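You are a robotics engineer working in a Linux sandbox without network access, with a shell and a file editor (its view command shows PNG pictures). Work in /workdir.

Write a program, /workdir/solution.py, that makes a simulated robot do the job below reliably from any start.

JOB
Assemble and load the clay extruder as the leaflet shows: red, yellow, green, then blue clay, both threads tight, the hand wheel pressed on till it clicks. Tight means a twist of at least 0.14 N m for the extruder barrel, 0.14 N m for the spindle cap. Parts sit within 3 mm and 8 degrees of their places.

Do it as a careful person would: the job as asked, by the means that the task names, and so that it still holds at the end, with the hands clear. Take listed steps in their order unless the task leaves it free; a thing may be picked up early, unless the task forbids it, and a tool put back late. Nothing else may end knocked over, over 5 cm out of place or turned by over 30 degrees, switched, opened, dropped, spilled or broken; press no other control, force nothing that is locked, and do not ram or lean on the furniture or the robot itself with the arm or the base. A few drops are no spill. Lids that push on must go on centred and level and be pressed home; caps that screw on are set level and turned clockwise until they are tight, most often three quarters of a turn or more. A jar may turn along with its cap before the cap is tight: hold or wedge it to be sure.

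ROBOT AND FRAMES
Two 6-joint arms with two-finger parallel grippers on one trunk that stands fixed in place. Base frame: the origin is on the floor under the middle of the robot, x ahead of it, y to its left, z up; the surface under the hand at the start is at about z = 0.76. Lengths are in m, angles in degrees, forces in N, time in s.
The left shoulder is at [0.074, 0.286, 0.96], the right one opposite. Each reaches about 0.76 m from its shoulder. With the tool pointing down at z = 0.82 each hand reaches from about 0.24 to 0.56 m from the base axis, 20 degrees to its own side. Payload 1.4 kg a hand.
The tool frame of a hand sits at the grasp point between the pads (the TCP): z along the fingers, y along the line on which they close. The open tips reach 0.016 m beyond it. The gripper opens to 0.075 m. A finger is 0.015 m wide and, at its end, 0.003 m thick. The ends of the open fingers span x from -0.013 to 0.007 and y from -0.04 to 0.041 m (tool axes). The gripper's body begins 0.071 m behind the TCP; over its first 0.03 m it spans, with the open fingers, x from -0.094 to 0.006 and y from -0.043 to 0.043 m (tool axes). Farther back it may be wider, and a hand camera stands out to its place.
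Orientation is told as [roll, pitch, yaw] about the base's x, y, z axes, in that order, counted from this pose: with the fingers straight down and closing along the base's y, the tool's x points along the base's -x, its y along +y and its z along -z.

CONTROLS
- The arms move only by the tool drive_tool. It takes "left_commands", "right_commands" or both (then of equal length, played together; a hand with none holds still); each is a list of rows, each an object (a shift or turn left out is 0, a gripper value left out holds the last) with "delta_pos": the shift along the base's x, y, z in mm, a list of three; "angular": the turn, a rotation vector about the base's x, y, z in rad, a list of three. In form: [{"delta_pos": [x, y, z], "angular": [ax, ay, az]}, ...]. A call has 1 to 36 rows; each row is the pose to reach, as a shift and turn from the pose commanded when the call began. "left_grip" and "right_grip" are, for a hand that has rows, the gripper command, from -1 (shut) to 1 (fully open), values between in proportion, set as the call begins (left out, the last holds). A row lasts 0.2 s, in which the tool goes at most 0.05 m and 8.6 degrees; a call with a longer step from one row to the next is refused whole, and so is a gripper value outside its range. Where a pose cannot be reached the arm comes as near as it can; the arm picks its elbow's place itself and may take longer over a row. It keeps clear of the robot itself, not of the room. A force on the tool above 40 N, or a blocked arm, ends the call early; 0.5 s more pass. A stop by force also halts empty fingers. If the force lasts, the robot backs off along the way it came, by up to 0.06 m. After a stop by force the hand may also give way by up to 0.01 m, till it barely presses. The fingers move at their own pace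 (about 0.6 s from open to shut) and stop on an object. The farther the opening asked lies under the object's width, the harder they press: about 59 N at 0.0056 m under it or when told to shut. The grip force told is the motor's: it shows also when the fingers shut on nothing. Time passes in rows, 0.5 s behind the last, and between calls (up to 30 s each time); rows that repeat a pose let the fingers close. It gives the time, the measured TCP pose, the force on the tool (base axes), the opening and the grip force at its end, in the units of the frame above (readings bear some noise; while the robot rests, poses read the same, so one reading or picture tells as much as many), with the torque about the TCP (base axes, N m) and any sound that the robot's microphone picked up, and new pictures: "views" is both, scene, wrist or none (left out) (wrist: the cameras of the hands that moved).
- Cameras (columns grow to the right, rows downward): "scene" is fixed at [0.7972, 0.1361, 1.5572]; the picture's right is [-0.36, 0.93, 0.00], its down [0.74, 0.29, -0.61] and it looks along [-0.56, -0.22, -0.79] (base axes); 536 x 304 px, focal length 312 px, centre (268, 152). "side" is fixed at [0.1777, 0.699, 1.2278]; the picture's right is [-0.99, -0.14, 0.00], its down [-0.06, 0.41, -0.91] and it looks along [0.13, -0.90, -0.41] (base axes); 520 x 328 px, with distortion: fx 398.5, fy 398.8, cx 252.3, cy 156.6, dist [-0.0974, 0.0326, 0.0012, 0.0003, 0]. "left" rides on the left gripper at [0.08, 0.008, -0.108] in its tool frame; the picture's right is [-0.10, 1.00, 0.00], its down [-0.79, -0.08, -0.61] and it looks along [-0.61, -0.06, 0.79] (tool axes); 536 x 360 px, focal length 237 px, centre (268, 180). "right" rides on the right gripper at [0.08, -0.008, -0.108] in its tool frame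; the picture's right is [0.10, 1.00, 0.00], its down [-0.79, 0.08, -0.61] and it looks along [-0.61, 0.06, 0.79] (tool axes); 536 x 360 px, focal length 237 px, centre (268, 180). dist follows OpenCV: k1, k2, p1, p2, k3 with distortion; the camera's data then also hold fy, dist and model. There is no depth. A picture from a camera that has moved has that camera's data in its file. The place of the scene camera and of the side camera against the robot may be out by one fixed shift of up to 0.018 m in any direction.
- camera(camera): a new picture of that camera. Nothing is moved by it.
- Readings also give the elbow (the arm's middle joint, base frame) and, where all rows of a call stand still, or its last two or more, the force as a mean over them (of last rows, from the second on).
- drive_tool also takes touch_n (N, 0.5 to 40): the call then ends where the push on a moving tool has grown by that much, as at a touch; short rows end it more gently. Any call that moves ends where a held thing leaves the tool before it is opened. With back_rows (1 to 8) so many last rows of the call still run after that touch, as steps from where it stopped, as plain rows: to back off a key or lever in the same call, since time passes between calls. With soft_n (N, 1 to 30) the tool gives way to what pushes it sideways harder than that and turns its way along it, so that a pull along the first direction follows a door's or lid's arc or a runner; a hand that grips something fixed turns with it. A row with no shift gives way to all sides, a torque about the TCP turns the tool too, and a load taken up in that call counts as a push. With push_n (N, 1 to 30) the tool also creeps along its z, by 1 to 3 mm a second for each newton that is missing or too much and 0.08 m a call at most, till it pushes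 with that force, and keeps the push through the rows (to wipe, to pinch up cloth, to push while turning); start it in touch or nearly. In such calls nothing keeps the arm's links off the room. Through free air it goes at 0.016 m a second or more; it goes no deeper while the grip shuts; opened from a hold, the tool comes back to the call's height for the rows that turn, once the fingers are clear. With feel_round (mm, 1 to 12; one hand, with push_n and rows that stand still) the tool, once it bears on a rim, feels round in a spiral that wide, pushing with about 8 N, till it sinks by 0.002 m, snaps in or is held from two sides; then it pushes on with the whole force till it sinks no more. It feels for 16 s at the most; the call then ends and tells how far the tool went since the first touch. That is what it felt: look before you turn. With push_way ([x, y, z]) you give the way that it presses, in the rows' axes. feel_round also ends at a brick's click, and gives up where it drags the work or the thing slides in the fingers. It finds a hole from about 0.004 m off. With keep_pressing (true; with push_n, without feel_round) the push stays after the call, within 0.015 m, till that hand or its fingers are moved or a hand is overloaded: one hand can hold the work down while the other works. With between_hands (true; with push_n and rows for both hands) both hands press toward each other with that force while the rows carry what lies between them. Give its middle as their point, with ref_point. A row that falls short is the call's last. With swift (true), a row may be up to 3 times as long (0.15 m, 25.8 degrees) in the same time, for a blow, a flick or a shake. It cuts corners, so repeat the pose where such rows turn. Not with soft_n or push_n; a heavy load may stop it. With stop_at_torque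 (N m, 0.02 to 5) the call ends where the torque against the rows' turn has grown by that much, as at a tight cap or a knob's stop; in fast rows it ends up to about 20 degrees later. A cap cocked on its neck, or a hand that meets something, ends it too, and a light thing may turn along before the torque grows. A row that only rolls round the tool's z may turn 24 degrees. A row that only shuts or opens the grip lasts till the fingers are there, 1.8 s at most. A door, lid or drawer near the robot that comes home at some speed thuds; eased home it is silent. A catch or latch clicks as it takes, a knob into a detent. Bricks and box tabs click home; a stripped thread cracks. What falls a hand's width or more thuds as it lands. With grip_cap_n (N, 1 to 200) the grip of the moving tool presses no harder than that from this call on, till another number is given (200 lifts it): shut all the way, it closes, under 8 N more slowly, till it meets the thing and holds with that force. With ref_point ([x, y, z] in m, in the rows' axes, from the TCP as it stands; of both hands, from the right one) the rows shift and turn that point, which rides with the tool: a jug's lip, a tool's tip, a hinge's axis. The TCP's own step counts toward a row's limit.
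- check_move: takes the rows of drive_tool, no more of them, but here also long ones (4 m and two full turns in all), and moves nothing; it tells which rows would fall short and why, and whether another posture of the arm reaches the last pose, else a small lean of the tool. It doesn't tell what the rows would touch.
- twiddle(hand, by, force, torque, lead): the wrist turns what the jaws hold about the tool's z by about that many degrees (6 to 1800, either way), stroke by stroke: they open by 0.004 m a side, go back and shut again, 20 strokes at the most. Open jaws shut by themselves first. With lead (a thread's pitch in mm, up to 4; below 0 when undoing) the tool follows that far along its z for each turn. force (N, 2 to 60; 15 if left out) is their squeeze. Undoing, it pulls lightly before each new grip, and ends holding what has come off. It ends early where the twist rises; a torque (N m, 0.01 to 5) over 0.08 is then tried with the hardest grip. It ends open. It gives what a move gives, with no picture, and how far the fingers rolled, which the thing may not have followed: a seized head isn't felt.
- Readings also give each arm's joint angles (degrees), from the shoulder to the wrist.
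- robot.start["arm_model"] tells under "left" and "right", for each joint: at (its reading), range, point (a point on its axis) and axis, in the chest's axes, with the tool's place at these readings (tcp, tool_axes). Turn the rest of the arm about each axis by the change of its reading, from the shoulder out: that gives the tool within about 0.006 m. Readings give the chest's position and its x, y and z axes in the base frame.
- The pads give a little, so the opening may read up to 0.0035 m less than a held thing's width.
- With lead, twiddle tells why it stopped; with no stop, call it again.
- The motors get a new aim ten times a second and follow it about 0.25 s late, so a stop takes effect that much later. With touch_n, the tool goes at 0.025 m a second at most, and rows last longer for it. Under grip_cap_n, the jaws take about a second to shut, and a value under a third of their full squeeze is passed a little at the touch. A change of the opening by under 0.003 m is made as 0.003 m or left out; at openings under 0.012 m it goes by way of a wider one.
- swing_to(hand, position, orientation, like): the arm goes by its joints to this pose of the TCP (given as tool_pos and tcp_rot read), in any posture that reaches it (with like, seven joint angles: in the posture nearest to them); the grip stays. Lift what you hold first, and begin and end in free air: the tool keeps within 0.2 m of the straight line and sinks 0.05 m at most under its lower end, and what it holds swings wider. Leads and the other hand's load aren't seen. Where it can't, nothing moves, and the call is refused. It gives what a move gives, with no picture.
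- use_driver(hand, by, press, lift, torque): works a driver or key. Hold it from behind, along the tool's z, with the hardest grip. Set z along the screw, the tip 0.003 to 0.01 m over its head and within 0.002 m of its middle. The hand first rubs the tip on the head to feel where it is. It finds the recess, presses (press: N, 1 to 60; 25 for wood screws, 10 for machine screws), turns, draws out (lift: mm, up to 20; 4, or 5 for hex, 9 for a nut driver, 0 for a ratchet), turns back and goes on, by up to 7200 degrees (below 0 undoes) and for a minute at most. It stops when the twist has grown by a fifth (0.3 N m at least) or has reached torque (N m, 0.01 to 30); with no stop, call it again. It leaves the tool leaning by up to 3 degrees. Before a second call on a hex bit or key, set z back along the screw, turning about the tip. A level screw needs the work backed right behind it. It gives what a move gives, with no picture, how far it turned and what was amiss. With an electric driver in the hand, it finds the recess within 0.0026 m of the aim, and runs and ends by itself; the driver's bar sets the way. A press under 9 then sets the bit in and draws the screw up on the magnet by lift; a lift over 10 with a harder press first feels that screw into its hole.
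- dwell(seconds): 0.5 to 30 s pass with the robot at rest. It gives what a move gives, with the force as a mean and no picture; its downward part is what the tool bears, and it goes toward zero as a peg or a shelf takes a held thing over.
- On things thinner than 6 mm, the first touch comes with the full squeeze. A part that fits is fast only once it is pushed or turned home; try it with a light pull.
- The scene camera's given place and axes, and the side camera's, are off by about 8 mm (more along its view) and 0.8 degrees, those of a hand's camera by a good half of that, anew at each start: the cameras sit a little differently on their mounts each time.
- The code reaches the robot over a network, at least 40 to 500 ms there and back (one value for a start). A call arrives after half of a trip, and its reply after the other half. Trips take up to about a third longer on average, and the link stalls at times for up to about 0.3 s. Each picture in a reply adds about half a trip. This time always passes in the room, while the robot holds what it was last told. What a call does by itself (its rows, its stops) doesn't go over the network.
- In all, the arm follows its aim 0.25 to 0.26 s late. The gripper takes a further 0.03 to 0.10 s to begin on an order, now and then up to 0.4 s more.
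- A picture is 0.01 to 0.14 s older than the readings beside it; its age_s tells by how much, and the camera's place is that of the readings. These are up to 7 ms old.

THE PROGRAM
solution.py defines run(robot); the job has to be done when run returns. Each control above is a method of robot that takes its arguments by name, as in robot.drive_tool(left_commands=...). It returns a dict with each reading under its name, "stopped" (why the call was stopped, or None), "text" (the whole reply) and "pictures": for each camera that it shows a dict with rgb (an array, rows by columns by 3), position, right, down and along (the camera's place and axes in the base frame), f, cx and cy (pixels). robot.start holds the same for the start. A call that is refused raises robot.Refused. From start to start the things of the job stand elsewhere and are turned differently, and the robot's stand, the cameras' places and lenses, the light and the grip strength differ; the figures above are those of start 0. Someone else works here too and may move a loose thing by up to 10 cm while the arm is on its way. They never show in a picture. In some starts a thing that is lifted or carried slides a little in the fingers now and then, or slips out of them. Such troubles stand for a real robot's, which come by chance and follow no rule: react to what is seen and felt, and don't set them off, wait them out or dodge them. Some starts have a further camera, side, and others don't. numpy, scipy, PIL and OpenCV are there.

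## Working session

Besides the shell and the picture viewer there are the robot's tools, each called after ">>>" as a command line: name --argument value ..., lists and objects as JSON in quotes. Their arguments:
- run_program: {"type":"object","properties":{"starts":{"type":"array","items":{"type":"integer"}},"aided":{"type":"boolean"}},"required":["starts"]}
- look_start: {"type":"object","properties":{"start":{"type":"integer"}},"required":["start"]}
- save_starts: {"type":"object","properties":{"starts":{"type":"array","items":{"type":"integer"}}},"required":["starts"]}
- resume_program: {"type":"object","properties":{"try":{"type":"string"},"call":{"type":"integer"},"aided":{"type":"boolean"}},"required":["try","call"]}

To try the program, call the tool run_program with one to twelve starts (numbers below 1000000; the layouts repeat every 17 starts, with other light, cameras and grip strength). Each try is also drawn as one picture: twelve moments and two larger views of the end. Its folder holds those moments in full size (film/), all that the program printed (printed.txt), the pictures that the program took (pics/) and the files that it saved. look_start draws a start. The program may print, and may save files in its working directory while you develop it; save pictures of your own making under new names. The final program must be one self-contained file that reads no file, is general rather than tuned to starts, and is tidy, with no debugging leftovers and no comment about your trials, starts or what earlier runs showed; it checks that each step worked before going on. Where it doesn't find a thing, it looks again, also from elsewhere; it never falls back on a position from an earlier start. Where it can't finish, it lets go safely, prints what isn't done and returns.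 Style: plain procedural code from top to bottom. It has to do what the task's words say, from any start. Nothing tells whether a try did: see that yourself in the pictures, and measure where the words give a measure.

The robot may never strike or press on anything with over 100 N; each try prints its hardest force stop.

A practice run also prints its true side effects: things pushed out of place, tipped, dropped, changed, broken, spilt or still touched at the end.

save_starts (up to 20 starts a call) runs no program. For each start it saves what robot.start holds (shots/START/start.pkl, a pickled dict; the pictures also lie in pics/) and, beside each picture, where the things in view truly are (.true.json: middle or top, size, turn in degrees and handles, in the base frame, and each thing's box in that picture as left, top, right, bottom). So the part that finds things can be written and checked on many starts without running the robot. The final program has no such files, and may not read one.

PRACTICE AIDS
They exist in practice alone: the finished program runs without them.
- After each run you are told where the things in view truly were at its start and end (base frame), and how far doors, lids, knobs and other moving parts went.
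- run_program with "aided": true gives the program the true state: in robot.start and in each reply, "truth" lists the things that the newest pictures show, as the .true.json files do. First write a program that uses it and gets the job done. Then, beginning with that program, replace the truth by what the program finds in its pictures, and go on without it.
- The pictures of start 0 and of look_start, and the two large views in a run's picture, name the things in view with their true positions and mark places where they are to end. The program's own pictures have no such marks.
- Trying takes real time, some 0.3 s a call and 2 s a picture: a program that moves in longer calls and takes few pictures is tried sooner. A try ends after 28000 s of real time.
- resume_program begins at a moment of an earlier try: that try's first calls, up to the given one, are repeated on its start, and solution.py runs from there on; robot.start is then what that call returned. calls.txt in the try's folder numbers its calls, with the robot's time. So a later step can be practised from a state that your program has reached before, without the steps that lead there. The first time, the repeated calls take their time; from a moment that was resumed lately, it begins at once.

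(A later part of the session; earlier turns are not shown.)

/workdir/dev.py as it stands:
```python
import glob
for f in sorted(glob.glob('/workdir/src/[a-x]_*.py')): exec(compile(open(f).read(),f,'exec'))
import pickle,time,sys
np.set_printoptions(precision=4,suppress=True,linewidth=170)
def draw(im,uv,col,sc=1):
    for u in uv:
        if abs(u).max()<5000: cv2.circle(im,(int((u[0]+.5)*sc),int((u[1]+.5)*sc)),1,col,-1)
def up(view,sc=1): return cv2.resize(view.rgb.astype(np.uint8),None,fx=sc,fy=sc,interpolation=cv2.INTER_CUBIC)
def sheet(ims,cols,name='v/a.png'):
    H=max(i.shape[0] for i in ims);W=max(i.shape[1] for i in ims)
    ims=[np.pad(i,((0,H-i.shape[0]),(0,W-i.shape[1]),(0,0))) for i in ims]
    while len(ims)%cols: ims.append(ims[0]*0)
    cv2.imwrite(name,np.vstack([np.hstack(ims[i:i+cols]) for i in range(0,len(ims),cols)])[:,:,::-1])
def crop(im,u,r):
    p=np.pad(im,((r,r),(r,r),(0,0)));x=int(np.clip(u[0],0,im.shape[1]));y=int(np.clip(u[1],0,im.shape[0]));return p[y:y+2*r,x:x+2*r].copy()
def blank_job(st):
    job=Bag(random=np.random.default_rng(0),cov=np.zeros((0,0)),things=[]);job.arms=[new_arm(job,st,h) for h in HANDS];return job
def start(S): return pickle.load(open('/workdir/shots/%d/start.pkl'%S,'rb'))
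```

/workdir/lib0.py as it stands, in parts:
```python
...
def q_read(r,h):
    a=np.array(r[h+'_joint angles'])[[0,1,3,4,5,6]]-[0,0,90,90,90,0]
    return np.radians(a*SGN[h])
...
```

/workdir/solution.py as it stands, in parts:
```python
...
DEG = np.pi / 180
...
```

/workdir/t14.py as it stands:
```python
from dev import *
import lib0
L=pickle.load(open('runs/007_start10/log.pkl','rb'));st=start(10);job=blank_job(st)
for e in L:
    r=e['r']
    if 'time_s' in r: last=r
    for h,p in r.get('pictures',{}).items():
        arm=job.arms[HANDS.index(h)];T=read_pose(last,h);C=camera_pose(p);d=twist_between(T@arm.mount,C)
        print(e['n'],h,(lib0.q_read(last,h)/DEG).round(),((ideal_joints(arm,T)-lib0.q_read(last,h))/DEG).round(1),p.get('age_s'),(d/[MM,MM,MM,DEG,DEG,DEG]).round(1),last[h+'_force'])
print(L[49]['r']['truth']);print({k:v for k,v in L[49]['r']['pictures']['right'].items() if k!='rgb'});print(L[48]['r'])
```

View /workdir/start0/pics/000_scene.png

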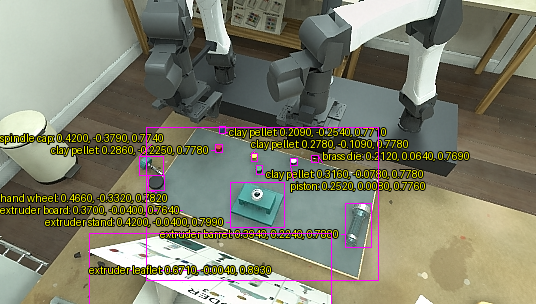

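```bash
cd /workdir && python t14.py 2>&1 | cut -c1-900 | tail -40; cat runs/007_start10/calls.txt | sed -n 44,56p | cut -c1-300
```

```text
4 left [-24.  15.   2. -46.   0.   1.] [ 0.   0.1 -0.  -0.  -0.1 -0. ] 0.045 [ 1.1 -0.6 -0.4 -0.  -0.3  0.1] [-5.1, 2.9, -2.7]
6 left [-53.  53. -56.  -9.  21.  60.] [ 0.  -0.1  0.1 -0.  -0.1 -0. ] 0.03 [ 0.3 -0.7  0.3  0.4 -0.2  1. ] [-6.1, 9.3, -3.5]
8 left [-18.  62. -60. -15. -35. -70.] [ 0.  -0.1  0.2 -0.2  0.   0.1] 0.04 [ 3.1 -1.1  0.8 -0.4 -0.9 -0.5] [-10.7, 2.8, -1.2]
10 left [-54.  15.  12. -53.  35.  49.] [ 0.   0.  -0.1  0.1  0.  -0. ] 0.037 [ 1.8 -1.4 -0.6 -0.3 -0.5  0.8] [4.0, -6.1, 1.4]
12 left [-44.  46. -38. -13.  -2. -28.] [ 0.1  0.1 -0.1  0.1 -0.   0. ] 0.042 [ 0.3  0.9  0.   0.1  0.3 -0.7] [-9.1, 6.7, -3.1]
14 left [-25.  34. -24.  -7.  -6.  68.] [ 0.   0.  -0.1  0.1 -0.1 -0. ] 0.041 [ 1.1 -0.8 -0.3  0.1  0.1  0.5] [7.3, -4.3, 2.6]
16 left [-26.  28.   0. -34. -29. -79.] [-0.  -0.  -0.  -0.1 -0.   0. ] 0.054 [ 0.1 -0.1 -0.4 -0.2 -0.2 -0.2] [7.9, -1.8, 0.2]
19 right [ 36.  34. -31. -22.   1.  -0.] [-0.   0.  -0.2  0.2  0.  -0. ] 0.047 [-0.  -0.5 -0.6  0.  -0.  -0. ] [-8.3, -5.9, -3.6]
21 right [ 56.  26.  -6. -17. -37. -92.] [ 0.   0.1 -0.   0.1 -0.1 -0. ] 0.047 [ 1.2 -0.1 -0.4  0.2 -0.5 -0.6] [4.5, 7.0, 1.4]
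23 right [ 13.  46. -37. -11.  46.  83.] [ 0.   0.   0.  -0.  -0.   0.1] 0.039 [ 1.9  0.3 -1.3  0.3 -0.3  0.5] [-11.7, -0.8, -2.1]
25 right [ 34.  -1.  39. -85.   7.   6.] [ 0.  -0.1  0.   0.  -0.1 -0. ] 0.047 [ 0.7  1.7 -0.4  0.6 -0.2 -0.9] [6.4, 2.1, 1.4]
27 right [ 24.  18.  17. -53.  36.  59.] [-0. -0.  0.  0.  0.  0.] 0.054 [ 0.5 -0.2 -0.7  0.2  0.1  0.8] [-8.3, -0.7, -1.4]
29 right [ 33.  49. -43.  -7.  -6. -77.] [ 0.   0.  -0.1  0.1 -0.  -0.1] 0.035 [ 0.9  0.7  0.2  0.1 -0.1 -0.4] [-9.8, -7.1, -2.7]
31 right [ 40.  33. -26. -10.   8.  73.] [-0.   0.1 -0.1  0.1  0.1 -0. ] 0.048 [ 1.4 -0.6  0.1 -0.  -0.1  0.5] [6.7, 5.3, 1.8]
34 left [ -12.   15.   55. -118.   18.   16.] [-0.  -0.  -0.   0.1  0.   0.1] 0.025 [ 3.5 -0.9 -0.2 -0.3 -0.8  0.2] [1.5, 1.1, 4.0]
36 left [  2.  37.   8. -51.   6.  42.] [-0.   0.  -0.1  0.1 -0.   0. ] 0.022 [-0.2  0.1  0.5 -0.1  0.5  0.2] [-8.0, -1.4, 0.3]
38 left [  2.  20.  40. -99. -34. -33.] [-0.  -0.1 -0.1  0.1  0.  -0. ] 0.029 [ 2.3  0.3 -0.6  0.1 -0.8 -0.5] [5.2, -0.1, -2.1]
40 left [-20.  28.  24. -53.  47.  88.] [-0.  -0.  -0.1  0.  -0.   0. ] 0.024 [ 1.5  1.5 -0.4  0.3 -0.5  0.7] [-4.9, 4.0, 1.0]
42 left [  -5.   17.   71. -146.   18.   11.] [ 0.   0.   0.  -0.   0.  -0.1] 0.044 [ 2.8 -0.3  0.6 -0.1 -0.6 -0.4] [1.3, 0.5, 5.2]
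44 left [  -4.   21.   49. -111.   18.   21.] [-0.  -0.1  0.   0.  -0.   0.1] 0.027 [ 1.3 -0.3  0.4  0.1  0.3  0.4] [-5.5, 3.0, 3.2]
46 right [   5.   13.   72. -133.  -12.   -4.] [-0.1 -0.  -0.1  0.1  0.  -0. ] 0.034 [ 4.   0.2 -0.1  0.1 -1.2 -0.1] [1.7, -1.8, 4.4]
48 right [ 14.  30.  31. -63. -52. -76.] [-0.  -0.   0.1 -0.1 -0.   0.1] 0.051 [-0.7 -1.7 -0.2 -0.6  0.1 -0.5] [-3.7, -5.2, 1.3]
50 right [ 13.  72. -59. -20.  -6. -22.] [ 0.  -0.   0.1  0.   0.   0.1] 0.056 [-1.9 -1.1 -0.9 -0.   1.3  0.4] [-0.3, -1.7, 0.9]
52 right [  15.   32.   38. -130.   -2.    2.] [-0.  -0.1 -0.   0.1  0.1  0. ] 0.038 [-5.6 -2.8 -4.1 -0.4  0.4  0.2] [3.0, 1.4, -3.8]
[{'name': 'brass die', 'centre': [0.332, -0.037, 0.774], 'size': [0.022, 0.022, 0.011], 'yaw': 174.0, 'tilt': 0, 'foot_top_z': [0.769, 0.78]}, {'name': 'clay pellet', 'centre': [0.436, -0.088, 0.778], 'size': [0.019, 0.019, 0.018], 'yaw': 75.0, 'tilt': 0, 'foot_top_z': [0.769, 0.787]}, {'name': 'clay pellet', 'centre': [0.342, 0.085, 0.778], 'size': [0.019, 0.019, 0.018], 'yaw': 78.0, 'tilt': 0, 'foot_top_z': [0.769, 0.787]}, {'name': 'clay pellet', 'centre': [0.303, 0.038, 0.778], 'size': [0.019, 0.019, 0.018], 'yaw': 2.0, 'tilt': 0, 'foot_top_z': [0.769, 0.787]}, {'name': 'clay pellet', 'centre': [0.335, 0.146, 0.778], 'size': [0.019, 0.019, 0.018], 'yaw': -7.0, 'tilt': 0, 'foot_top_z': [0.769, 0.787]}, {'name': 'piston', 'centre': [0.362, 0.293, 0.776], 'size': [0.02, 0.02, 0.014], 'yaw': 60.0, 'tilt': 0, 'foot_top_z': [0.769, 0.783]}, {'name': 'extruder barrel', 'centre': [0.416, 0.2
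{'position': array([ 0.4636, -0.1711,  0.8948]), 'right': array([ 0.0565,  0.9967, -0.057 ]), 'down': array([0.7079, 0.0003, 0.7064]), 'along': array([ 0.7041, -0.0802, -0.7055]), 'f': 237.1, 'cx': 268.0, 'cy': 180.0, 'age_s': 0.056}
{'stopped': None, 'time_s': 118.0, 'left_tool_pos': [0.4428, 0.3074, 0.7912], 'left_tcp_rot': [-0.8, -43.9, 24.1], 'left_force': [-4.0, 1.4, 1.9], 'left_ft_torque': [-0.05, -0.06, -0.13], 'left_gripper_width': 0.0749, 'left_grasp_force': 0.1, 'left_joint angles': [4.6, 21.3, 0.0, 138.0, -19.7, 108.7, 21.4], 'left_elbow': [0.1758, 0.2912, 1.206], 'right_tool_pos': [0.5597, -0.1811, 0.8006], 'right_tcp_rot': [-2.3, -8.8, -9.0], 'right_force': [-0.3, -1.7, 0.9], 'right_ft_torque': [-0.07, -0.01, -0.03], 'right_gripper_width': 0.0749, 'right_grasp_force': 0.0, 'right_joint angles': [13.3, 72.2, 0.0, 30.6, 69.9, 95.5, 22.2], 'right_elbow': [0.3239, -0.2371, 1.041], "right joints allow a turn about the tool's z of": [100.0, -140.0], 'chest position': [-0.0, 0.0, 0.9599], 'chest axes': [[1.0, 0.0, 0.0], [0.0, 1.0, 0.0], [0.0, 0.0, 1.0]], 'truth': [{'name': 'brass die', 'centre': [0.332, -0.037,
44 102.7 s camera
45 108.9 s drive_tool
46 109.2 s camera
47 112.1 s drive_tool
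48 112.4 s camera
49 118.0 s drive_tool
50 118.3 s camera
51 121.5 s drive_tool
52 121.8 s camera
53 124.5 s drive_tool
54 127.7 s drive_tool
55 130.5 s drive_tool
56 132.2 s drive_tool
```

```bash
cd /workdir && python t13.py 2>&1 | cut -c1-300 | tail -50
```

```text
0.9446106939596208 [ 2.684  -0.558  -0.8715  0.0884  0.1354 -0.0736]
0.9316269352011298 [-0.5126  6.9014  2.4679 -0.2309 -0.1174  0.0903]
4 left [-24.  15.   2. -46.   0.   1.] [-0.   0.1 -0.1 -0.3  0.1  0.1] [np.float64(0.96), np.float64(0.63)] [111, 202] [ 2.   6.5  4.4  0.4  1.  -1. ] 0.5 0.46
6 left [-53.  53. -57.  -8.  22.  61.] [-0.   0.4 -0.9  1.1  0.6  1. ] [np.float64(0.95), np.float64(0.83)] [138, 199] [-6.9 -4.9 -8.   0.2 -0.8 -0.2] 5.0 0.45
8 left [-18.  62. -59. -15. -35. -71.] [ 0.  -0.1 -0.1 -0.6 -0.2 -0.5] [np.float64(0.88), np.float64(0.85)] [131, 202] [ 2.4  2.2  3.8 -0.3 -1.   0.5] 2.9 0.38
10 left [-54.  15.  12. -53.  35.  50.] [ 0.1  0.1 -0.1 -0.2  0.5  0.7] [np.float64(0.87), np.float64(0.84)] [108, 207] [-2.1 -0.2 -3.2  0.4  0.1 -0.2] 3.1 0.4
12 left [-44.  46. -38. -13.  -2. -28.] [-0.  -0.2  0.3  0.1 -0.2 -0.6] [np.float64(0.81), np.float64(0.74)] [107, 212] [-1.8 -1.4  1.6 -0.2 -0.6 -0.2] 4.1 0.43
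14 left [-25.  34. -24.  -7.  -7.  68.] [ 0.   0.1 -0.   0.  -0.   0.5] [np.float64(0.82), np.float64(0.75)] [130, 233] [-5.2 -1.1  0.4 -0.3 -0.6 -0.4] 7.3 0.47
16 left [-26.  28.   1. -34. -29. -79.] [ 0.  -0.1  0.3 -0.3 -0.1 -0.2] [np.float64(0.81), np.float64(0.82)] [143, 221] [-1.   3.6 -0.2 -0.2 -0.   0.5] 6.1 0.47
19 right [ 36.  34. -31. -22.   1.  -1.] [-0.1 -0.1  0.3 -0.2  0.   0. ] [np.float64(0.91), np.float64(0.79)] [144, 207] [-21.3  12.1  -0.5   1.7  -4.2  -3.4] 7.0 0.52
21 right [ 56.  25.  -5. -18. -37. -93.] [-0.1 -0.3  0.4 -0.2 -0.2 -0.6] [np.float64(0.86), np.float64(0.87)] [130, 200] [-2.5  3.3 -4.6  0.5  0.5  0.2] 5.0 0.52
23 right [ 13.  46. -37. -11.  46.  84.] [-0.1  0.4 -0.4  0.3  0.3  0.9] [np.float64(0.88), np.float64(0.81)] [155, 199] [ 1.6 -4.9 -3.1  0.3  0.3  0. ] 3.5 0.53
25 right [ 34.  -1.  39. -85.   7.   6.] [-0.1  0.   0.1 -0.8 -0.3 -0.8] [np.float64(0.83), np.float64(0.84)] [122, 165] [ 0.5 -2.5  2.1 -0.4 -0.   0.1] 1.5 0.43
27 right [ 24.  18.  17. -52.  36.  60.] [-0.1  0.1 -0.1  0.5  0.4  0.9] [np.float64(0.82), np.float64(0.79)] [146, 196] [-0.3  0.6 -0.7  0.3 -0.1  0. ] 1.8 0.48
29 right [ 33.  49. -43.  -7.  -6. -77.] [-0.   0.1 -0.2  0.   0.  -0.4] [np.float64(0.74), np.float64(0.67)] [103, 228] [-1.6 -0.7 -1.6  0.3 -0.4 -0.1] 5.9 0.48
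31 right [ 40.  33. -26. -10.   8.  74.] [-0.1 -0.1  0.2 -0.1 -0.1  0.7] [np.float64(0.87), np.float64(0.73)] [129, 209] [-0.2 -0.3  2.1 -0.1 -0.3 -0.2] 1.8 0.5
34 left [ -12.   16.   55. -119.   18.   16.] [ 0.   0.3 -0.2 -0.8  0.1  0.2] [np.float64(0.14), np.float64(0.28)] [80, 5] [-0.9  1.8 -0.6  0.4  0.2 -0. ] 0.9 0.36
36 left [  2.  38.   8. -50.   6.  42.] [ 0.1  0.2 -0.2  0.5 -0.   0.1] [np.float64(0.86), np.float64(0.0)] [57, 0] [-0.6 -3.2 -0.8 -0.2  0.2 -0.4] 2.6 0.35
38 left [  2.  20.  41. -99. -34. -34.] [-0.   0.1  0.1 -0.7 -0.2 -0.5] [np.float64(0.88), np.float64(0.55)] [128, 194] [-0.6 -2.4 -3.1  0.4  0.3  0. ] 7.4 0.48
40 left [-19.  28.  23. -52.  47.  89.] [ 0.2  0.  -0.   0.3  0.5  0.8] [np.float64(0.75), np.float64(0.0)] [79, 0] [-0.2 -1.2  0.4 -0.1  0.1 -0.2] 1.0 0.4
42 left [  -5.   17.   70. -147.   18.   11.] [-0.   0.1 -0.2 -0.5 -0.3 -0.2] [np.float64(0.56), np.float64(0.0)] [86, 0] [-1.4  0.9 -1.7  0.2  0.3  0.4] 2.5 0.35
44 left [  -4.   21.   48. -110.   19.   21.] [-0.   0.2 -0.6  0.8  0.4  0.3] [np.float64(0.75), np.float64(0.0)] [71, 0] [-0.8  1.1 -0.2  0.2  0.2  0. ] 1.4 0.41
46 right [   5.   13.   72. -134.  -12.   -4.] [-0.   0.2 -0.1 -1.3 -0.   0. ] [np.float64(0.28), np.float64(0.54)] [100, 7] [-0.1  0.1 -1.1 -0.   0.2  0. ] 0.3 0.4
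48 right [ 14.  30.  31. -62. -52. -77.] [-0.1  0.  -0.1  0.7 -0.5 -0.6] [np.float64(0.84), np.float64(0.0)] [64, 0] [-1.5  0.1 -0.3 -0.1  0.4  0.2] 0.7 0.38
50 right [ 13.  73. -61. -19.  -5. -22.] [-0.   1.  -1.2  1.4  0.3  0.4] [np.float64(0.23), np.float64(0.0)] [49, 1] [ 6.8 -2.8  9.2  0.4 -1.6 -0.5] 26.5 0.37
52 right [  14.   32.   39. -131.   -1.    3.] [-0.1  0.1  1.3 -0.9  0.1  0.4] [np.float64(0.63), np.float64(0.74)] [48, 34] [-6.5 -1.3 -7.4 -0.3  1.5  0.2] 16.0 0.42
[[-1.5  6.1  2.  -0.1 -1.3 -0.2]
 [ 1.  -0.2  0.  -0.3  0.9  0. ]
 [ 0.2 -0.2  0.9 -0.1  0.6  0.2]
 [ 1.9 -0.2  0.4 -0.1  0.2  0.1]
 [ 0.5 -0.2 -1.4 -0.2  0.  -0.1]
 [ 0.5 -1.2  0.1  0.  -0.2 -0.9]
 [ 1.3  0.  -0.   0.2  0.2  0. ]
 [ 0.   0.   0.   0.   0.  -0. ]]
[[-24.5  -4.5   0.5  -0.1  -1.4   0.2]
 [  0.1   0.1  -0.1  -0.2   1.3  -0. ]
 [  0.3   0.1  -0.2  -0.1  -0.4  -0.1]
 [  1.    0.1   0.1  -0.2  -3.8   0. ]
 [ -0.2   0.1   1.1  -0.6  -0.2   0. ]
 [ -0.1   1.4   0.6   0.   -0.3  -3.3]
 [  1.4  -0.   -0.6  -0.1   0.2   0.1]
 [  0.    0.    0.    0.    0.    0. ]]
```

View /workdir/v/a.png

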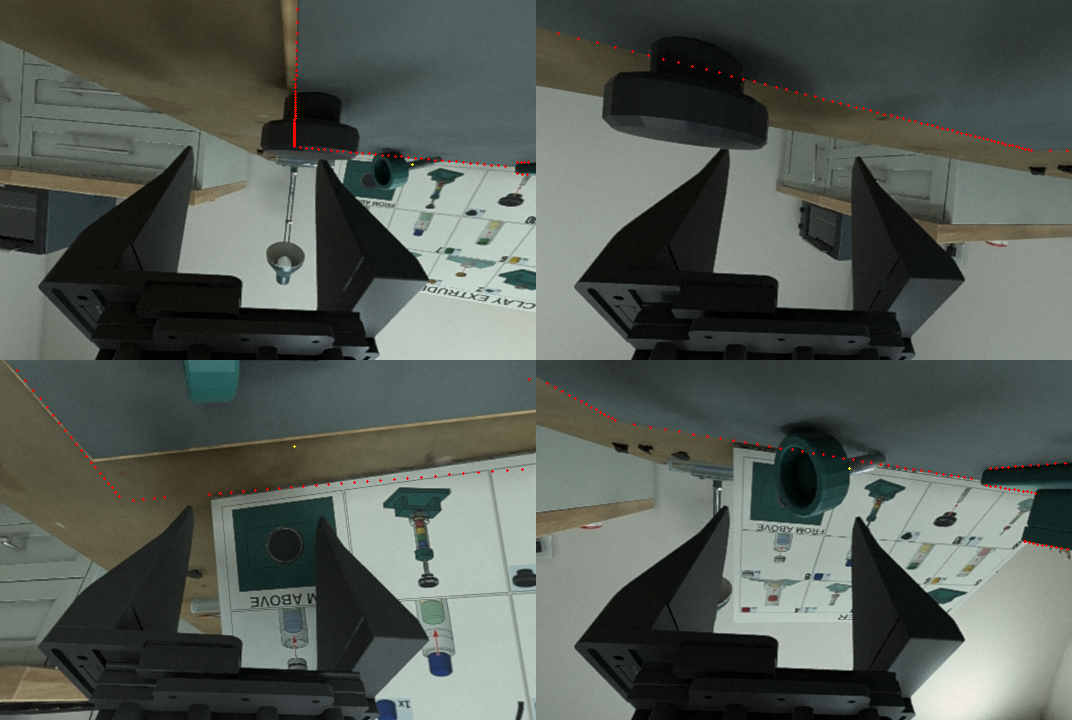

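```bash
cd /workdir && cat > exp/e3.py <<'EOF'
import pickle
def run(robot):
    out=[robot.start]
    for i in range(2):
        out.append(robot.camera(camera='right'));out.append(robot.camera(camera='scene'))
        out.append(robot.dwell(seconds=1));print(out[-1]['text'])
    pickle.dump(out,open('log.pkl','wb'))
EOF
cp exp/e3.py solution.py; python - <<'EOF'
import pickle,numpy as np
L=pickle.load(open('/workdir/runs/007_start10/log.pkl','rb'))
for n in (48,):
    for r in L[n]['args']['right_commands']: print(np.round(r['delta_pos'],1),np.round(r['angular'],2))
EOF
```

```text
[20.2  9.7 -6.1] [0.08 0.09 0.06]
[53.4 23.9 -0.6] [0.15 0.18 0.14]
[83.6 36.3  7.2] [0.21 0.25 0.23]
[110.3  46.8  16.7] [0.28 0.32 0.32]
[131.8  57.4  24.9] [0.34 0.37 0.43]
[142.1  83.4  19.5] [0.4  0.43 0.55]
[150.1 102.4  14.1] [0.46 0.48 0.65]
[155.2 121.    8.9] [0.53 0.52 0.76]
[157.4 138.8   3.9] [0.59 0.56 0.88]
[157.5 144.9   2.1] [0.61 0.57 0.92]
```

>>> resume_program --try "007_start10" --call 49 --aided true

```text
start 10: the program ran to its end; ended at 123 s after 6 calls; force stops 0; side effects: none; picture: runs/008_start10/film.png
truly, at the start (base frame, m): brass die middle [0.332, -0.037, 0.774], turned 174.0 degrees; clay pellet middle [0.436, -0.088, 0.778], turned 75.0 degrees; clay pellet middle [0.342, 0.085, 0.778], turned 78.0 degrees; clay pellet middle [0.303, 0.038, 0.778], turned 2.0 degrees; clay pellet middle [0.335, 0.146, 0.778], turned -7.0 degrees; piston middle [0.362, 0.293, 0.776], turned 60.0 degrees; extruder barrel middle [0.416, 0.244, 0.788], turned 92.0 degrees; spindle cap middle [0.512, -0.156, 0.783], turned 75.0 degrees; hand wheel middle [0.351, -0.278, 0.782], turned -65.0 degrees; extruder board middle [0.42,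 0.01, 0.764], turned -90.0 degrees; extruder stand middle [0.47, 0.01, 0.799], turned -90.0 degrees; extruder leaflet middle [0.7, -0.003, 0.893], turned -86.0 degrees
truly, at the end (base frame, m): brass die middle [0.332, -0.037, 0.774], turned 174.0 degrees; clay pellet middle [0.436, -0.088, 0.778], turned 75.0 degrees; clay pellet middle [0.342, 0.085, 0.778], turned 78.0 degrees; clay pellet middle [0.303, 0.038, 0.778], turned 2.0 degrees; clay pellet middle [0.335, 0.146, 0.778], turned -7.0 degrees; piston middle [0.362, 0.293, 0.776], turned 60.0 degrees; extruder barrel middle [0.416, 0.235, 0.788], turned 22.0 degrees; spindle cap middle [0.513, -0.157, 0.783], turned 60.0 degrees; hand wheel middle [0.349, -0.278, 0.782], turned -61.0 degrees; extruder stand middle [0.47, 0.01, 0.799], turned -90.0 degrees; extruder board middle [0.42, 0.01, 0.764], turned -90.0 degrees; extruder leaflet middle [0.7, -0.003, 0.893], turned -86.0 degrees; burnt clay offcut middle [0.76, -0.29, 0.766], turned -90.0 degrees; burnt clay offcut middle [0.74, -0.326, 0.764], turned -38.0 degrees; burnt clay offcut middle [0.76, -0.36, 0.766], turned 10.0 degrees; acrylic hand roller middle [0.858, -0.23, 0.772], turned -86.0 degrees
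time_s: 120.5
left_tool_pos: [0.4431, 0.3074, 0.7913]
left_tcp_rot: [-0.8, -43.9, 24.1]
left_force: [-4.8, 2.1, 0.7]
left_mean force: [-3.87, 1.46, 1.64]
left_ft_torque: [-0.05, -0.07, -0.12]
left_gripper_width: 0.0749
left_grasp_force: 0.0
left_joint angles: [4.6, 21.3, 0.0, 137.9, -19.7, 108.7, 21.4]
left_elbow: [0.176, 0.291, 1.2061]
right_tool_pos: [0.5532, -0.1816, 0.7955]
right_tcp_rot: [-2.7, -7.0, -8.4]
right_force: [6.5, 2.5, -0.2]
right_mean force: [6.86, 1.23, 0.65]
right_ft_torque: [-0.1, 0.09, -0.06]
right_gripper_width: 0.0749
right_grasp_force: 0.1
right_joint angles: [13.3, 73.1, 0.0, 30.1, 71.3, 95.1, 21.7]
right_elbow: [0.3249, -0.2371, 1.0369]
chest position: [-0.0, 0.0, 0.9599]
chest axes: [[1.0, 0.0, 0.0], [0.0, 1.0, 0.0], [0.0, 0.0, 1.0]]
time_s: 123.1
left_tool_pos: [0.4432, 0.3072, 0.7914]
left_tcp_rot: [-0.8, -43.9, 24.1]
left_force: [-3.5, 1.6, 1.4]
left_mean force: [-3.47, 1.5, 1.69]
left_ft_torque: [-0.06, -0.06, -0.09]
left_gripper_width: 0.0749
left_grasp_force: 0.1
left_joint angles: [4.6, 21.4, 0.0, 137.9, -19.7, 108.7, 21.4]
left_elbow: [0.176, 0.291, 1.2061]
right_tool_pos: [0.553, -0.1814, 0.7954]
right_tcp_rot: [-2.7, -7.0, -8.4]
right_force: [5.8, 1.6, 0.3]
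right_mean force: [6.46, 1.13, 0.55]
right_ft_torque: [-0.09, 0.1, -0.11]
right_gripper_width: 0.0749
right_grasp_force: 0.1
right_joint angles: [13.4, 73.0, 0.0, 30.2, 71.3, 95.1, 21.6]
right_elbow: [0.3249, -0.2371, 1.0369]
chest position: [-0.0, 0.0, 0.9599]
chest axes: [[1.0, 0.0, 0.0], [0.0, 1.0, 0.0], [0.0, 0.0, 1.0]]
```

```bash
cd /workdir && python - <<'EOF'
from dev import *
O=pickle.load(open('runs/008_start10/log.pkl','rb'))
ims=[]
for r in O:
    for h,p in r.get('pictures',{}).items():
        ims.append(np.asarray(p['rgb']));print(h,p['position'],p['along'],p.get('age_s'))
sheet(ims,2)
EOF
```

```text
right [ 0.4634 -0.171   0.895 ] [ 0.7041 -0.0805 -0.7055] 0.046
scene [0.5922 0.0355 1.6876] [-0.3118 -0.0412 -0.9492] 0.12
right [ 0.462  -0.1713  0.8938] [ 0.6976 -0.08   -0.7119] 0.051
scene [0.5922 0.0355 1.6876] [-0.3118 -0.0412 -0.9492] 0.065
```

View /workdir/v/a.png

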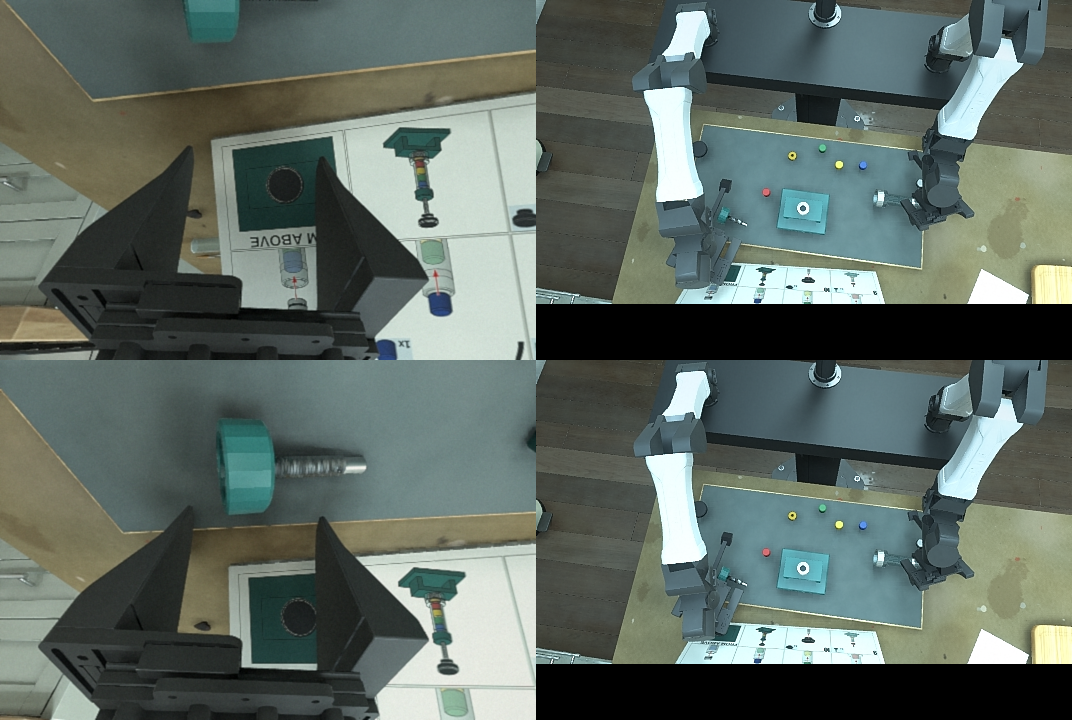

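```bash
cd /workdir && cat > t15.py <<'EOF'
from dev import *
import lib0
for run in sys.argv[1:]:
    L=pickle.load(open('runs/%s/log.pkl'%run,'rb'));st=start(10);job=blank_job(st)
    times=[float(l.split()[1]) for l in open('runs/%s/calls.txt'%run) if l[0].isdigit()]
    prev=st
    for e in L:
        r=e['r']
        if e['call']=='drive_tool':
            h='left' if 'left_commands' in e['args'] else 'right';n=len(e['args'][h+'_commands'])
            dt=times[e['n']-1]-(times[e['n']-2] if e['n']>1 else 0)
            q0,q1=lib0.q_read(prev,h)/DEG,lib0.q_read(r,h)/DEG
            print(e['n'],h,n,round(dt-n*.2,1),q0.round(),q1.round(),round(abs(q1-q0).max()/n,1),[k for k in r if 'allow' in k or 'short' in k])
            prev=r
EOF
python t15.py 007_start10; grep -n TEXT runs/007_start10/printed.txt | head
```

```text
1 left 6 0.7 [-27.   8.   2. -12.   1.  26.] [  7.  -4.  19. -15.   0.  -6.] 5.7 ["left joints allow a turn about the tool's z of"]
2 right 7 0.9 [ 31.  16.  -6. -10.   0. -30.] [ -6.  -4.  18. -14.  -1.   7.] 5.4 ["right joints allow a turn about the tool's z of"]
3 left 8 1.2 [  7.  -4.  19. -15.   0.  -7.] [-24.  15.   2. -46.   0.   1.] 3.8 ["left joints allow a turn about the tool's z of"]
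5 left 7 1.9 [-24.  15.   2. -46.   0.   1.] [-53.  53. -56.  -9.  21.  60.] 8.5 ["left joints allow a turn about the tool's z of"]
7 left 16 2.0 [-53.  53. -56.  -9.  21.  60.] [-18.  62. -60. -15. -35. -70.] 8.2 ["left joints allow a turn about the tool's z of"]
9 left 15 1.9 [-18.  62. -60. -15. -35. -70.] [-54.  15.  12. -53.  35.  49.] 8.0 ["left joints allow a turn about the tool's z of"]
11 left 13 0.9 [-54.  15.  12. -53.  35.  49.] [-44.  46. -38. -13.  -2. -28.] 5.9 ["left joints allow a turn about the tool's z of"]
13 left 16 1.0 [-44.  46. -38. -13.  -2. -28.] [-25.  34. -24.  -7.  -6.  68.] 6.0 ["left joints allow a turn about the tool's z of"]
15 left 22 1.1 [-25.  34. -24.  -7.  -6.  68.] [-26.  28.   0. -34. -29. -79.] 6.7 ["left joints allow a turn about the tool's z of"]
17 left 17 0.9 [-26.  28.   0. -34. -29. -79.] [  5.  -2.  17. -15.   1.  -5.] 4.3 ["left joints allow a turn about the tool's z of"]
18 right 10 1.2 [ -7.  -4.  18. -15.  -1.   7.] [ 36.  34. -31. -22.   1.  -0.] 4.9 ["right joints allow a turn about the tool's z of"]
20 right 11 2.0 [ 36.  34. -31. -22.   1.  -0.] [ 56.  26.  -6. -17. -37. -92.] 8.3 ["right joints allow a turn about the tool's z of"]
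22 right 23 1.9 [ 56.  26.  -6. -17. -37. -92.] [ 13.  46. -37. -11.  46.  83.] 7.6 ["right joints allow a turn about the tool's z of"]
24 right 9 1.8 [ 13.  46. -37. -11.  46.  83.] [ 34.  -1.  39. -85.   7.   6.] 8.5 ["right joints allow a turn about the tool's z of"]
26 right 9 0.9 [ 34.  -1.  39. -85.   7.   6.] [ 24.  18.  17. -53.  36.  59.] 5.9 ["right joints allow a turn about the tool's z of"]
28 right 19 1.1 [ 24.  18.  17. -53.  36.  59.] [ 33.  49. -43.  -7.  -6. -77.] 7.2 ["right joints allow a turn about the tool's z of"]
30 right 22 0.9 [ 33.  49. -43.  -7.  -6. -77.] [ 40.  33. -26. -10.   8.  73.] 6.8 ["right joints allow a turn about the tool's z of"]
32 right 17 0.9 [ 40.  33. -26. -10.   8.  73.] [ -6.   1.  14. -11.   1.  10.] 3.7 ["right joints allow a turn about the tool's z of"]
33 left 10 3.7 [  6.  -2.  18. -15.   1.  -5.] [ -12.   15.   55. -118.   18.   16.] 10.3 ["left joints allow a turn about the tool's z of"]
35 left 9 1.0 [ -12.   15.   55. -118.   18.   16.] [  2.  37.   8. -51.   6.  42.] 7.5 ["left joints allow a turn about the tool's z of"]
37 left 15 1.0 [  2.  37.   8. -51.   6.  42.] [  2.  20.  40. -99. -34. -33.] 5.0 ["left joints allow a turn about the tool's z of"]
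39 left 18 1.0 [  2.  20.  40. -99. -34. -33.] [-20.  28.  24. -53.  47.  88.] 6.7 ["left joints allow a turn about the tool's z of"]
41 left 11 4.0 [-20.  28.  24. -53.  47.  88.] [  -5.   17.   71. -146.   18.   11.] 8.5 ["left joints allow a turn about the tool's z of"]
43 left 5 1.0 [  -5.   17.   71. -146.   18.   11.] [  -4.   21.   49. -111.   18.   21.] 7.1 ["left joints allow a turn about the tool's z of"]
45 right 12 3.8 [ -6.   1.  14. -11.   1.   9.] [   5.   13.   72. -133.  -12.   -4.] 10.2 ["right joints allow a turn about the tool's z of"]
47 right 10 0.9 [   5.   13.   72. -133.  -12.   -4.] [ 14.  30.  31. -63. -52. -76.] 7.2 ["right joints allow a turn about the tool's z of"]
49 right 10 3.6 [ 14.  30.  31. -63. -52. -76.] [ 13.  72. -59. -20.  -6. -22.] 9.0 ["right joints allow a turn about the tool's z of"]
51 right 11 1.0 [ 13.  72. -59. -20.  -6. -22.] [  15.   32.   38. -130.   -2.    2.] 10.0 ["right joints allow a turn about the tool's z of"]
53 left 9 0.9 [  -5.   21.   48. -110.   19.   21.] [  5.  -2.  17. -16.   1.  -5.] 10.4 ["left joints allow a turn about the tool's z of"]
54 right 12 0.8 [  15.   32.   38. -132.   -2.    3.] [ -6.   1.  13. -11.   1.  10.] 10.1 ["right joints allow a turn about the tool's z of"]
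55 right 10 0.8 [ -6.   1.  13. -11.   1.  10.] [ 43.  22.   3. -50.   4.   5.] 4.9 ["right joints allow a turn about the tool's z of"]
56 right 2 1.3 [ 43.  22.   3. -50.   4.   5.] [ 43.  22.   3. -50.   3.   5.] 0.2 ["right joints allow a turn about the tool's z of"]
```

```bash
cd /workdir && cat > exp/e3.py <<'EOF'
import pickle,time
def run(robot):
    out=[robot.start]
    for i in range(3):
        out.append(robot.camera(camera='right'));time.sleep(1.5*i)
    out.append(robot.camera(camera='scene'))
    out.append(robot.drive_tool(left_commands=[{}],views='both'));print(out[-1]['text'])
    out.append(robot.camera(camera='right'))
    out.append(robot.drive_tool(right_commands=[{}],views='both'));print(out[-1]['text'])
    pickle.dump(out,open('log.pkl','wb'))
EOF
cp exp/e3.py solution.py
```

```text
(no output)
```

>>> resume_program --try "007_start10" --call 49 --aided true

```text
start 10: the program ran to its end; ended at 127 s after 7 calls; force stops 0; side effects: none; picture: runs/009_start10/film.png
truly, at the start (base frame, m): brass die middle [0.332, -0.037, 0.774], turned 174.0 degrees; clay pellet middle [0.436, -0.088, 0.778], turned 75.0 degrees; clay pellet middle [0.342, 0.085, 0.778], turned 78.0 degrees; clay pellet middle [0.303, 0.038, 0.778], turned 2.0 degrees; clay pellet middle [0.335, 0.146, 0.778], turned -7.0 degrees; piston middle [0.362, 0.293, 0.776], turned 60.0 degrees; extruder barrel middle [0.416, 0.244, 0.788], turned 92.0 degrees; spindle cap middle [0.512, -0.156, 0.783], turned 75.0 degrees; hand wheel middle [0.351, -0.278, 0.782], turned -65.0 degrees; extruder board middle [0.42, 0.01, 0.764], turned -90.0 degrees; extruder stand middle [0.47, 0.01, 0.799], turned -90.0 degrees; extruder leaflet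 middle [0.7, -0.003, 0.893], turned -86.0 degrees
truly, at the end (base frame, m): brass die middle [0.332, -0.037, 0.774], turned 174.0 degrees; clay pellet middle [0.436, -0.088, 0.778], turned 75.0 degrees; clay pellet middle [0.342, 0.085, 0.778], turned 78.0 degrees; clay pellet middle [0.303, 0.038, 0.778], turned 2.0 degrees; clay pellet middle [0.335, 0.146, 0.778], turned -7.0 degrees; piston middle [0.362, 0.293, 0.776], turned 60.0 degrees; extruder barrel middle [0.416, 0.235, 0.788], turned 22.0 degrees; spindle cap middle [0.513, -0.157, 0.783], turned 60.0 degrees; hand wheel middle [0.349, -0.278, 0.782], turned -61.0 degrees; extruder stand middle [0.47, 0.01, 0.799], turned -90.0 degrees; extruder board middle [0.42, 0.01, 0.764], turned -90.0 degrees; extruder leaflet middle [0.7, -0.003, 0.893], turned -86.0 degrees; burnt clay offcut middle [0.76, -0.29, 0.766], turned -90.0 degrees; burnt clay offcut middle [0.74, -0.326, 0.764], turned -38.0 degrees; burnt clay offcut middle [0.76, -0.36, 0.766], turned 10.0 degrees; acrylic hand roller middle [0.858, -0.23, 0.772], turned -86.0 degrees
time_s: 125.0
left_tool_pos: [0.4434, 0.3072, 0.7914]
left_tcp_rot: [-0.8, -43.9, 24.1]
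left_force: [-3.8, 1.8, 1.4]
left_mean force: [-3.42, 1.35, 1.63]
left_ft_torque: [-0.06, -0.06, -0.1]
left_gripper_width: 0.0749
left_grasp_force: 0.1
left_joint angles: [4.6, 21.4, 0.0, 137.9, -19.7, 108.7, 21.4]
left_elbow: [0.176, 0.291, 1.2061]
right_tool_pos: [0.5528, -0.1811, 0.7953]
right_tcp_rot: [-2.7, -7.0, -8.3]
right_force: [6.0, 1.3, 0.7]
right_mean force: [6.17, 1.01, 0.2]
right_ft_torque: [-0.12, 0.06, -0.07]
right_gripper_width: 0.0749
right_grasp_force: 0.1
right_joint angles: [13.4, 73.0, 0.0, 30.2, 71.3, 95.1, 21.6]
right_elbow: [0.325, -0.2372, 1.0371]
left joints allow a turn about the tool's z of: [140.0, -90.0]
chest position: [-0.0, 0.0, 0.9599]
chest axes: [[1.0, 0.0, 0.0], [0.0, 1.0, 0.0], [0.0, 0.0, 1.0]]
time_s: 126.5
left_tool_pos: [0.4434, 0.3071, 0.7914]
left_tcp_rot: [-0.8, -43.9, 24.1]
left_force: [-3.9, 1.9, 2.2]
left_mean force: [-3.52, 1.12, 1.76]
left_ft_torque: [-0.04, -0.09, -0.13]
left_gripper_width: 0.0749
left_grasp_force: 0.1
left_joint angles: [4.6, 21.4, 0.0, 137.9, -19.7, 108.7, 21.4]
left_elbow: [0.176, 0.291, 1.2061]
right_tool_pos: [0.5527, -0.181, 0.7953]
right_tcp_rot: [-2.7, -6.9, -8.3]
right_force: [6.2, 1.6, -0.5]
right_mean force: [6.31, 1.29, 0.46]
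right_ft_torque: [-0.07, 0.08, -0.09]
right_gripper_width: 0.0749
right_grasp_force: 0.1
right_joint angles: [13.4, 73.0, 0.0, 30.2, 71.3, 95.1, 21.6]
right_elbow: [0.325, -0.2372, 1.0371]
right joints allow a turn about the tool's z of: [100.0, -140.0]
chest position: [-0.0, 0.0, 0.9599]
chest axes: [[1.0, 0.0, 0.0], [0.0, 1.0, 0.0], [0.0, 0.0, 1.0]]
```

```bash
cd /workdir && python - <<'EOF'
from dev import *
O=pickle.load(open('runs/009_start10/log.pkl','rb'))
ims=[]
for r in O:
    for h,p in r.get('pictures',{}).items():
        if h in('right','scene'): ims.append(np.asarray(p['rgb']));print(h,p['position'],p['along'],p.get('age_s'))
sheet(ims,3)
EOF
```

```text
right [ 0.4634 -0.171   0.895 ] [ 0.7041 -0.0805 -0.7055] 0.046
right [ 0.4632 -0.1712  0.8949] [ 0.7032 -0.0792 -0.7065] 0.038
right [ 0.4618 -0.1712  0.8935] [ 0.6976 -0.0804 -0.712 ] 0.025
scene [0.5922 0.0355 1.6876] [-0.3118 -0.0412 -0.9492] 0.077
scene [0.5922 0.0355 1.6876] [-0.3118 -0.0412 -0.9492] 0.057
right [ 0.4615 -0.1709  0.8934] [ 0.6971 -0.0795 -0.7125] 0.033
scene [0.5922 0.0355 1.6876] [-0.3118 -0.0412 -0.9492] 0.086
right [ 0.4615 -0.1709  0.8934] [ 0.697  -0.0794 -0.7126] 0.047
```

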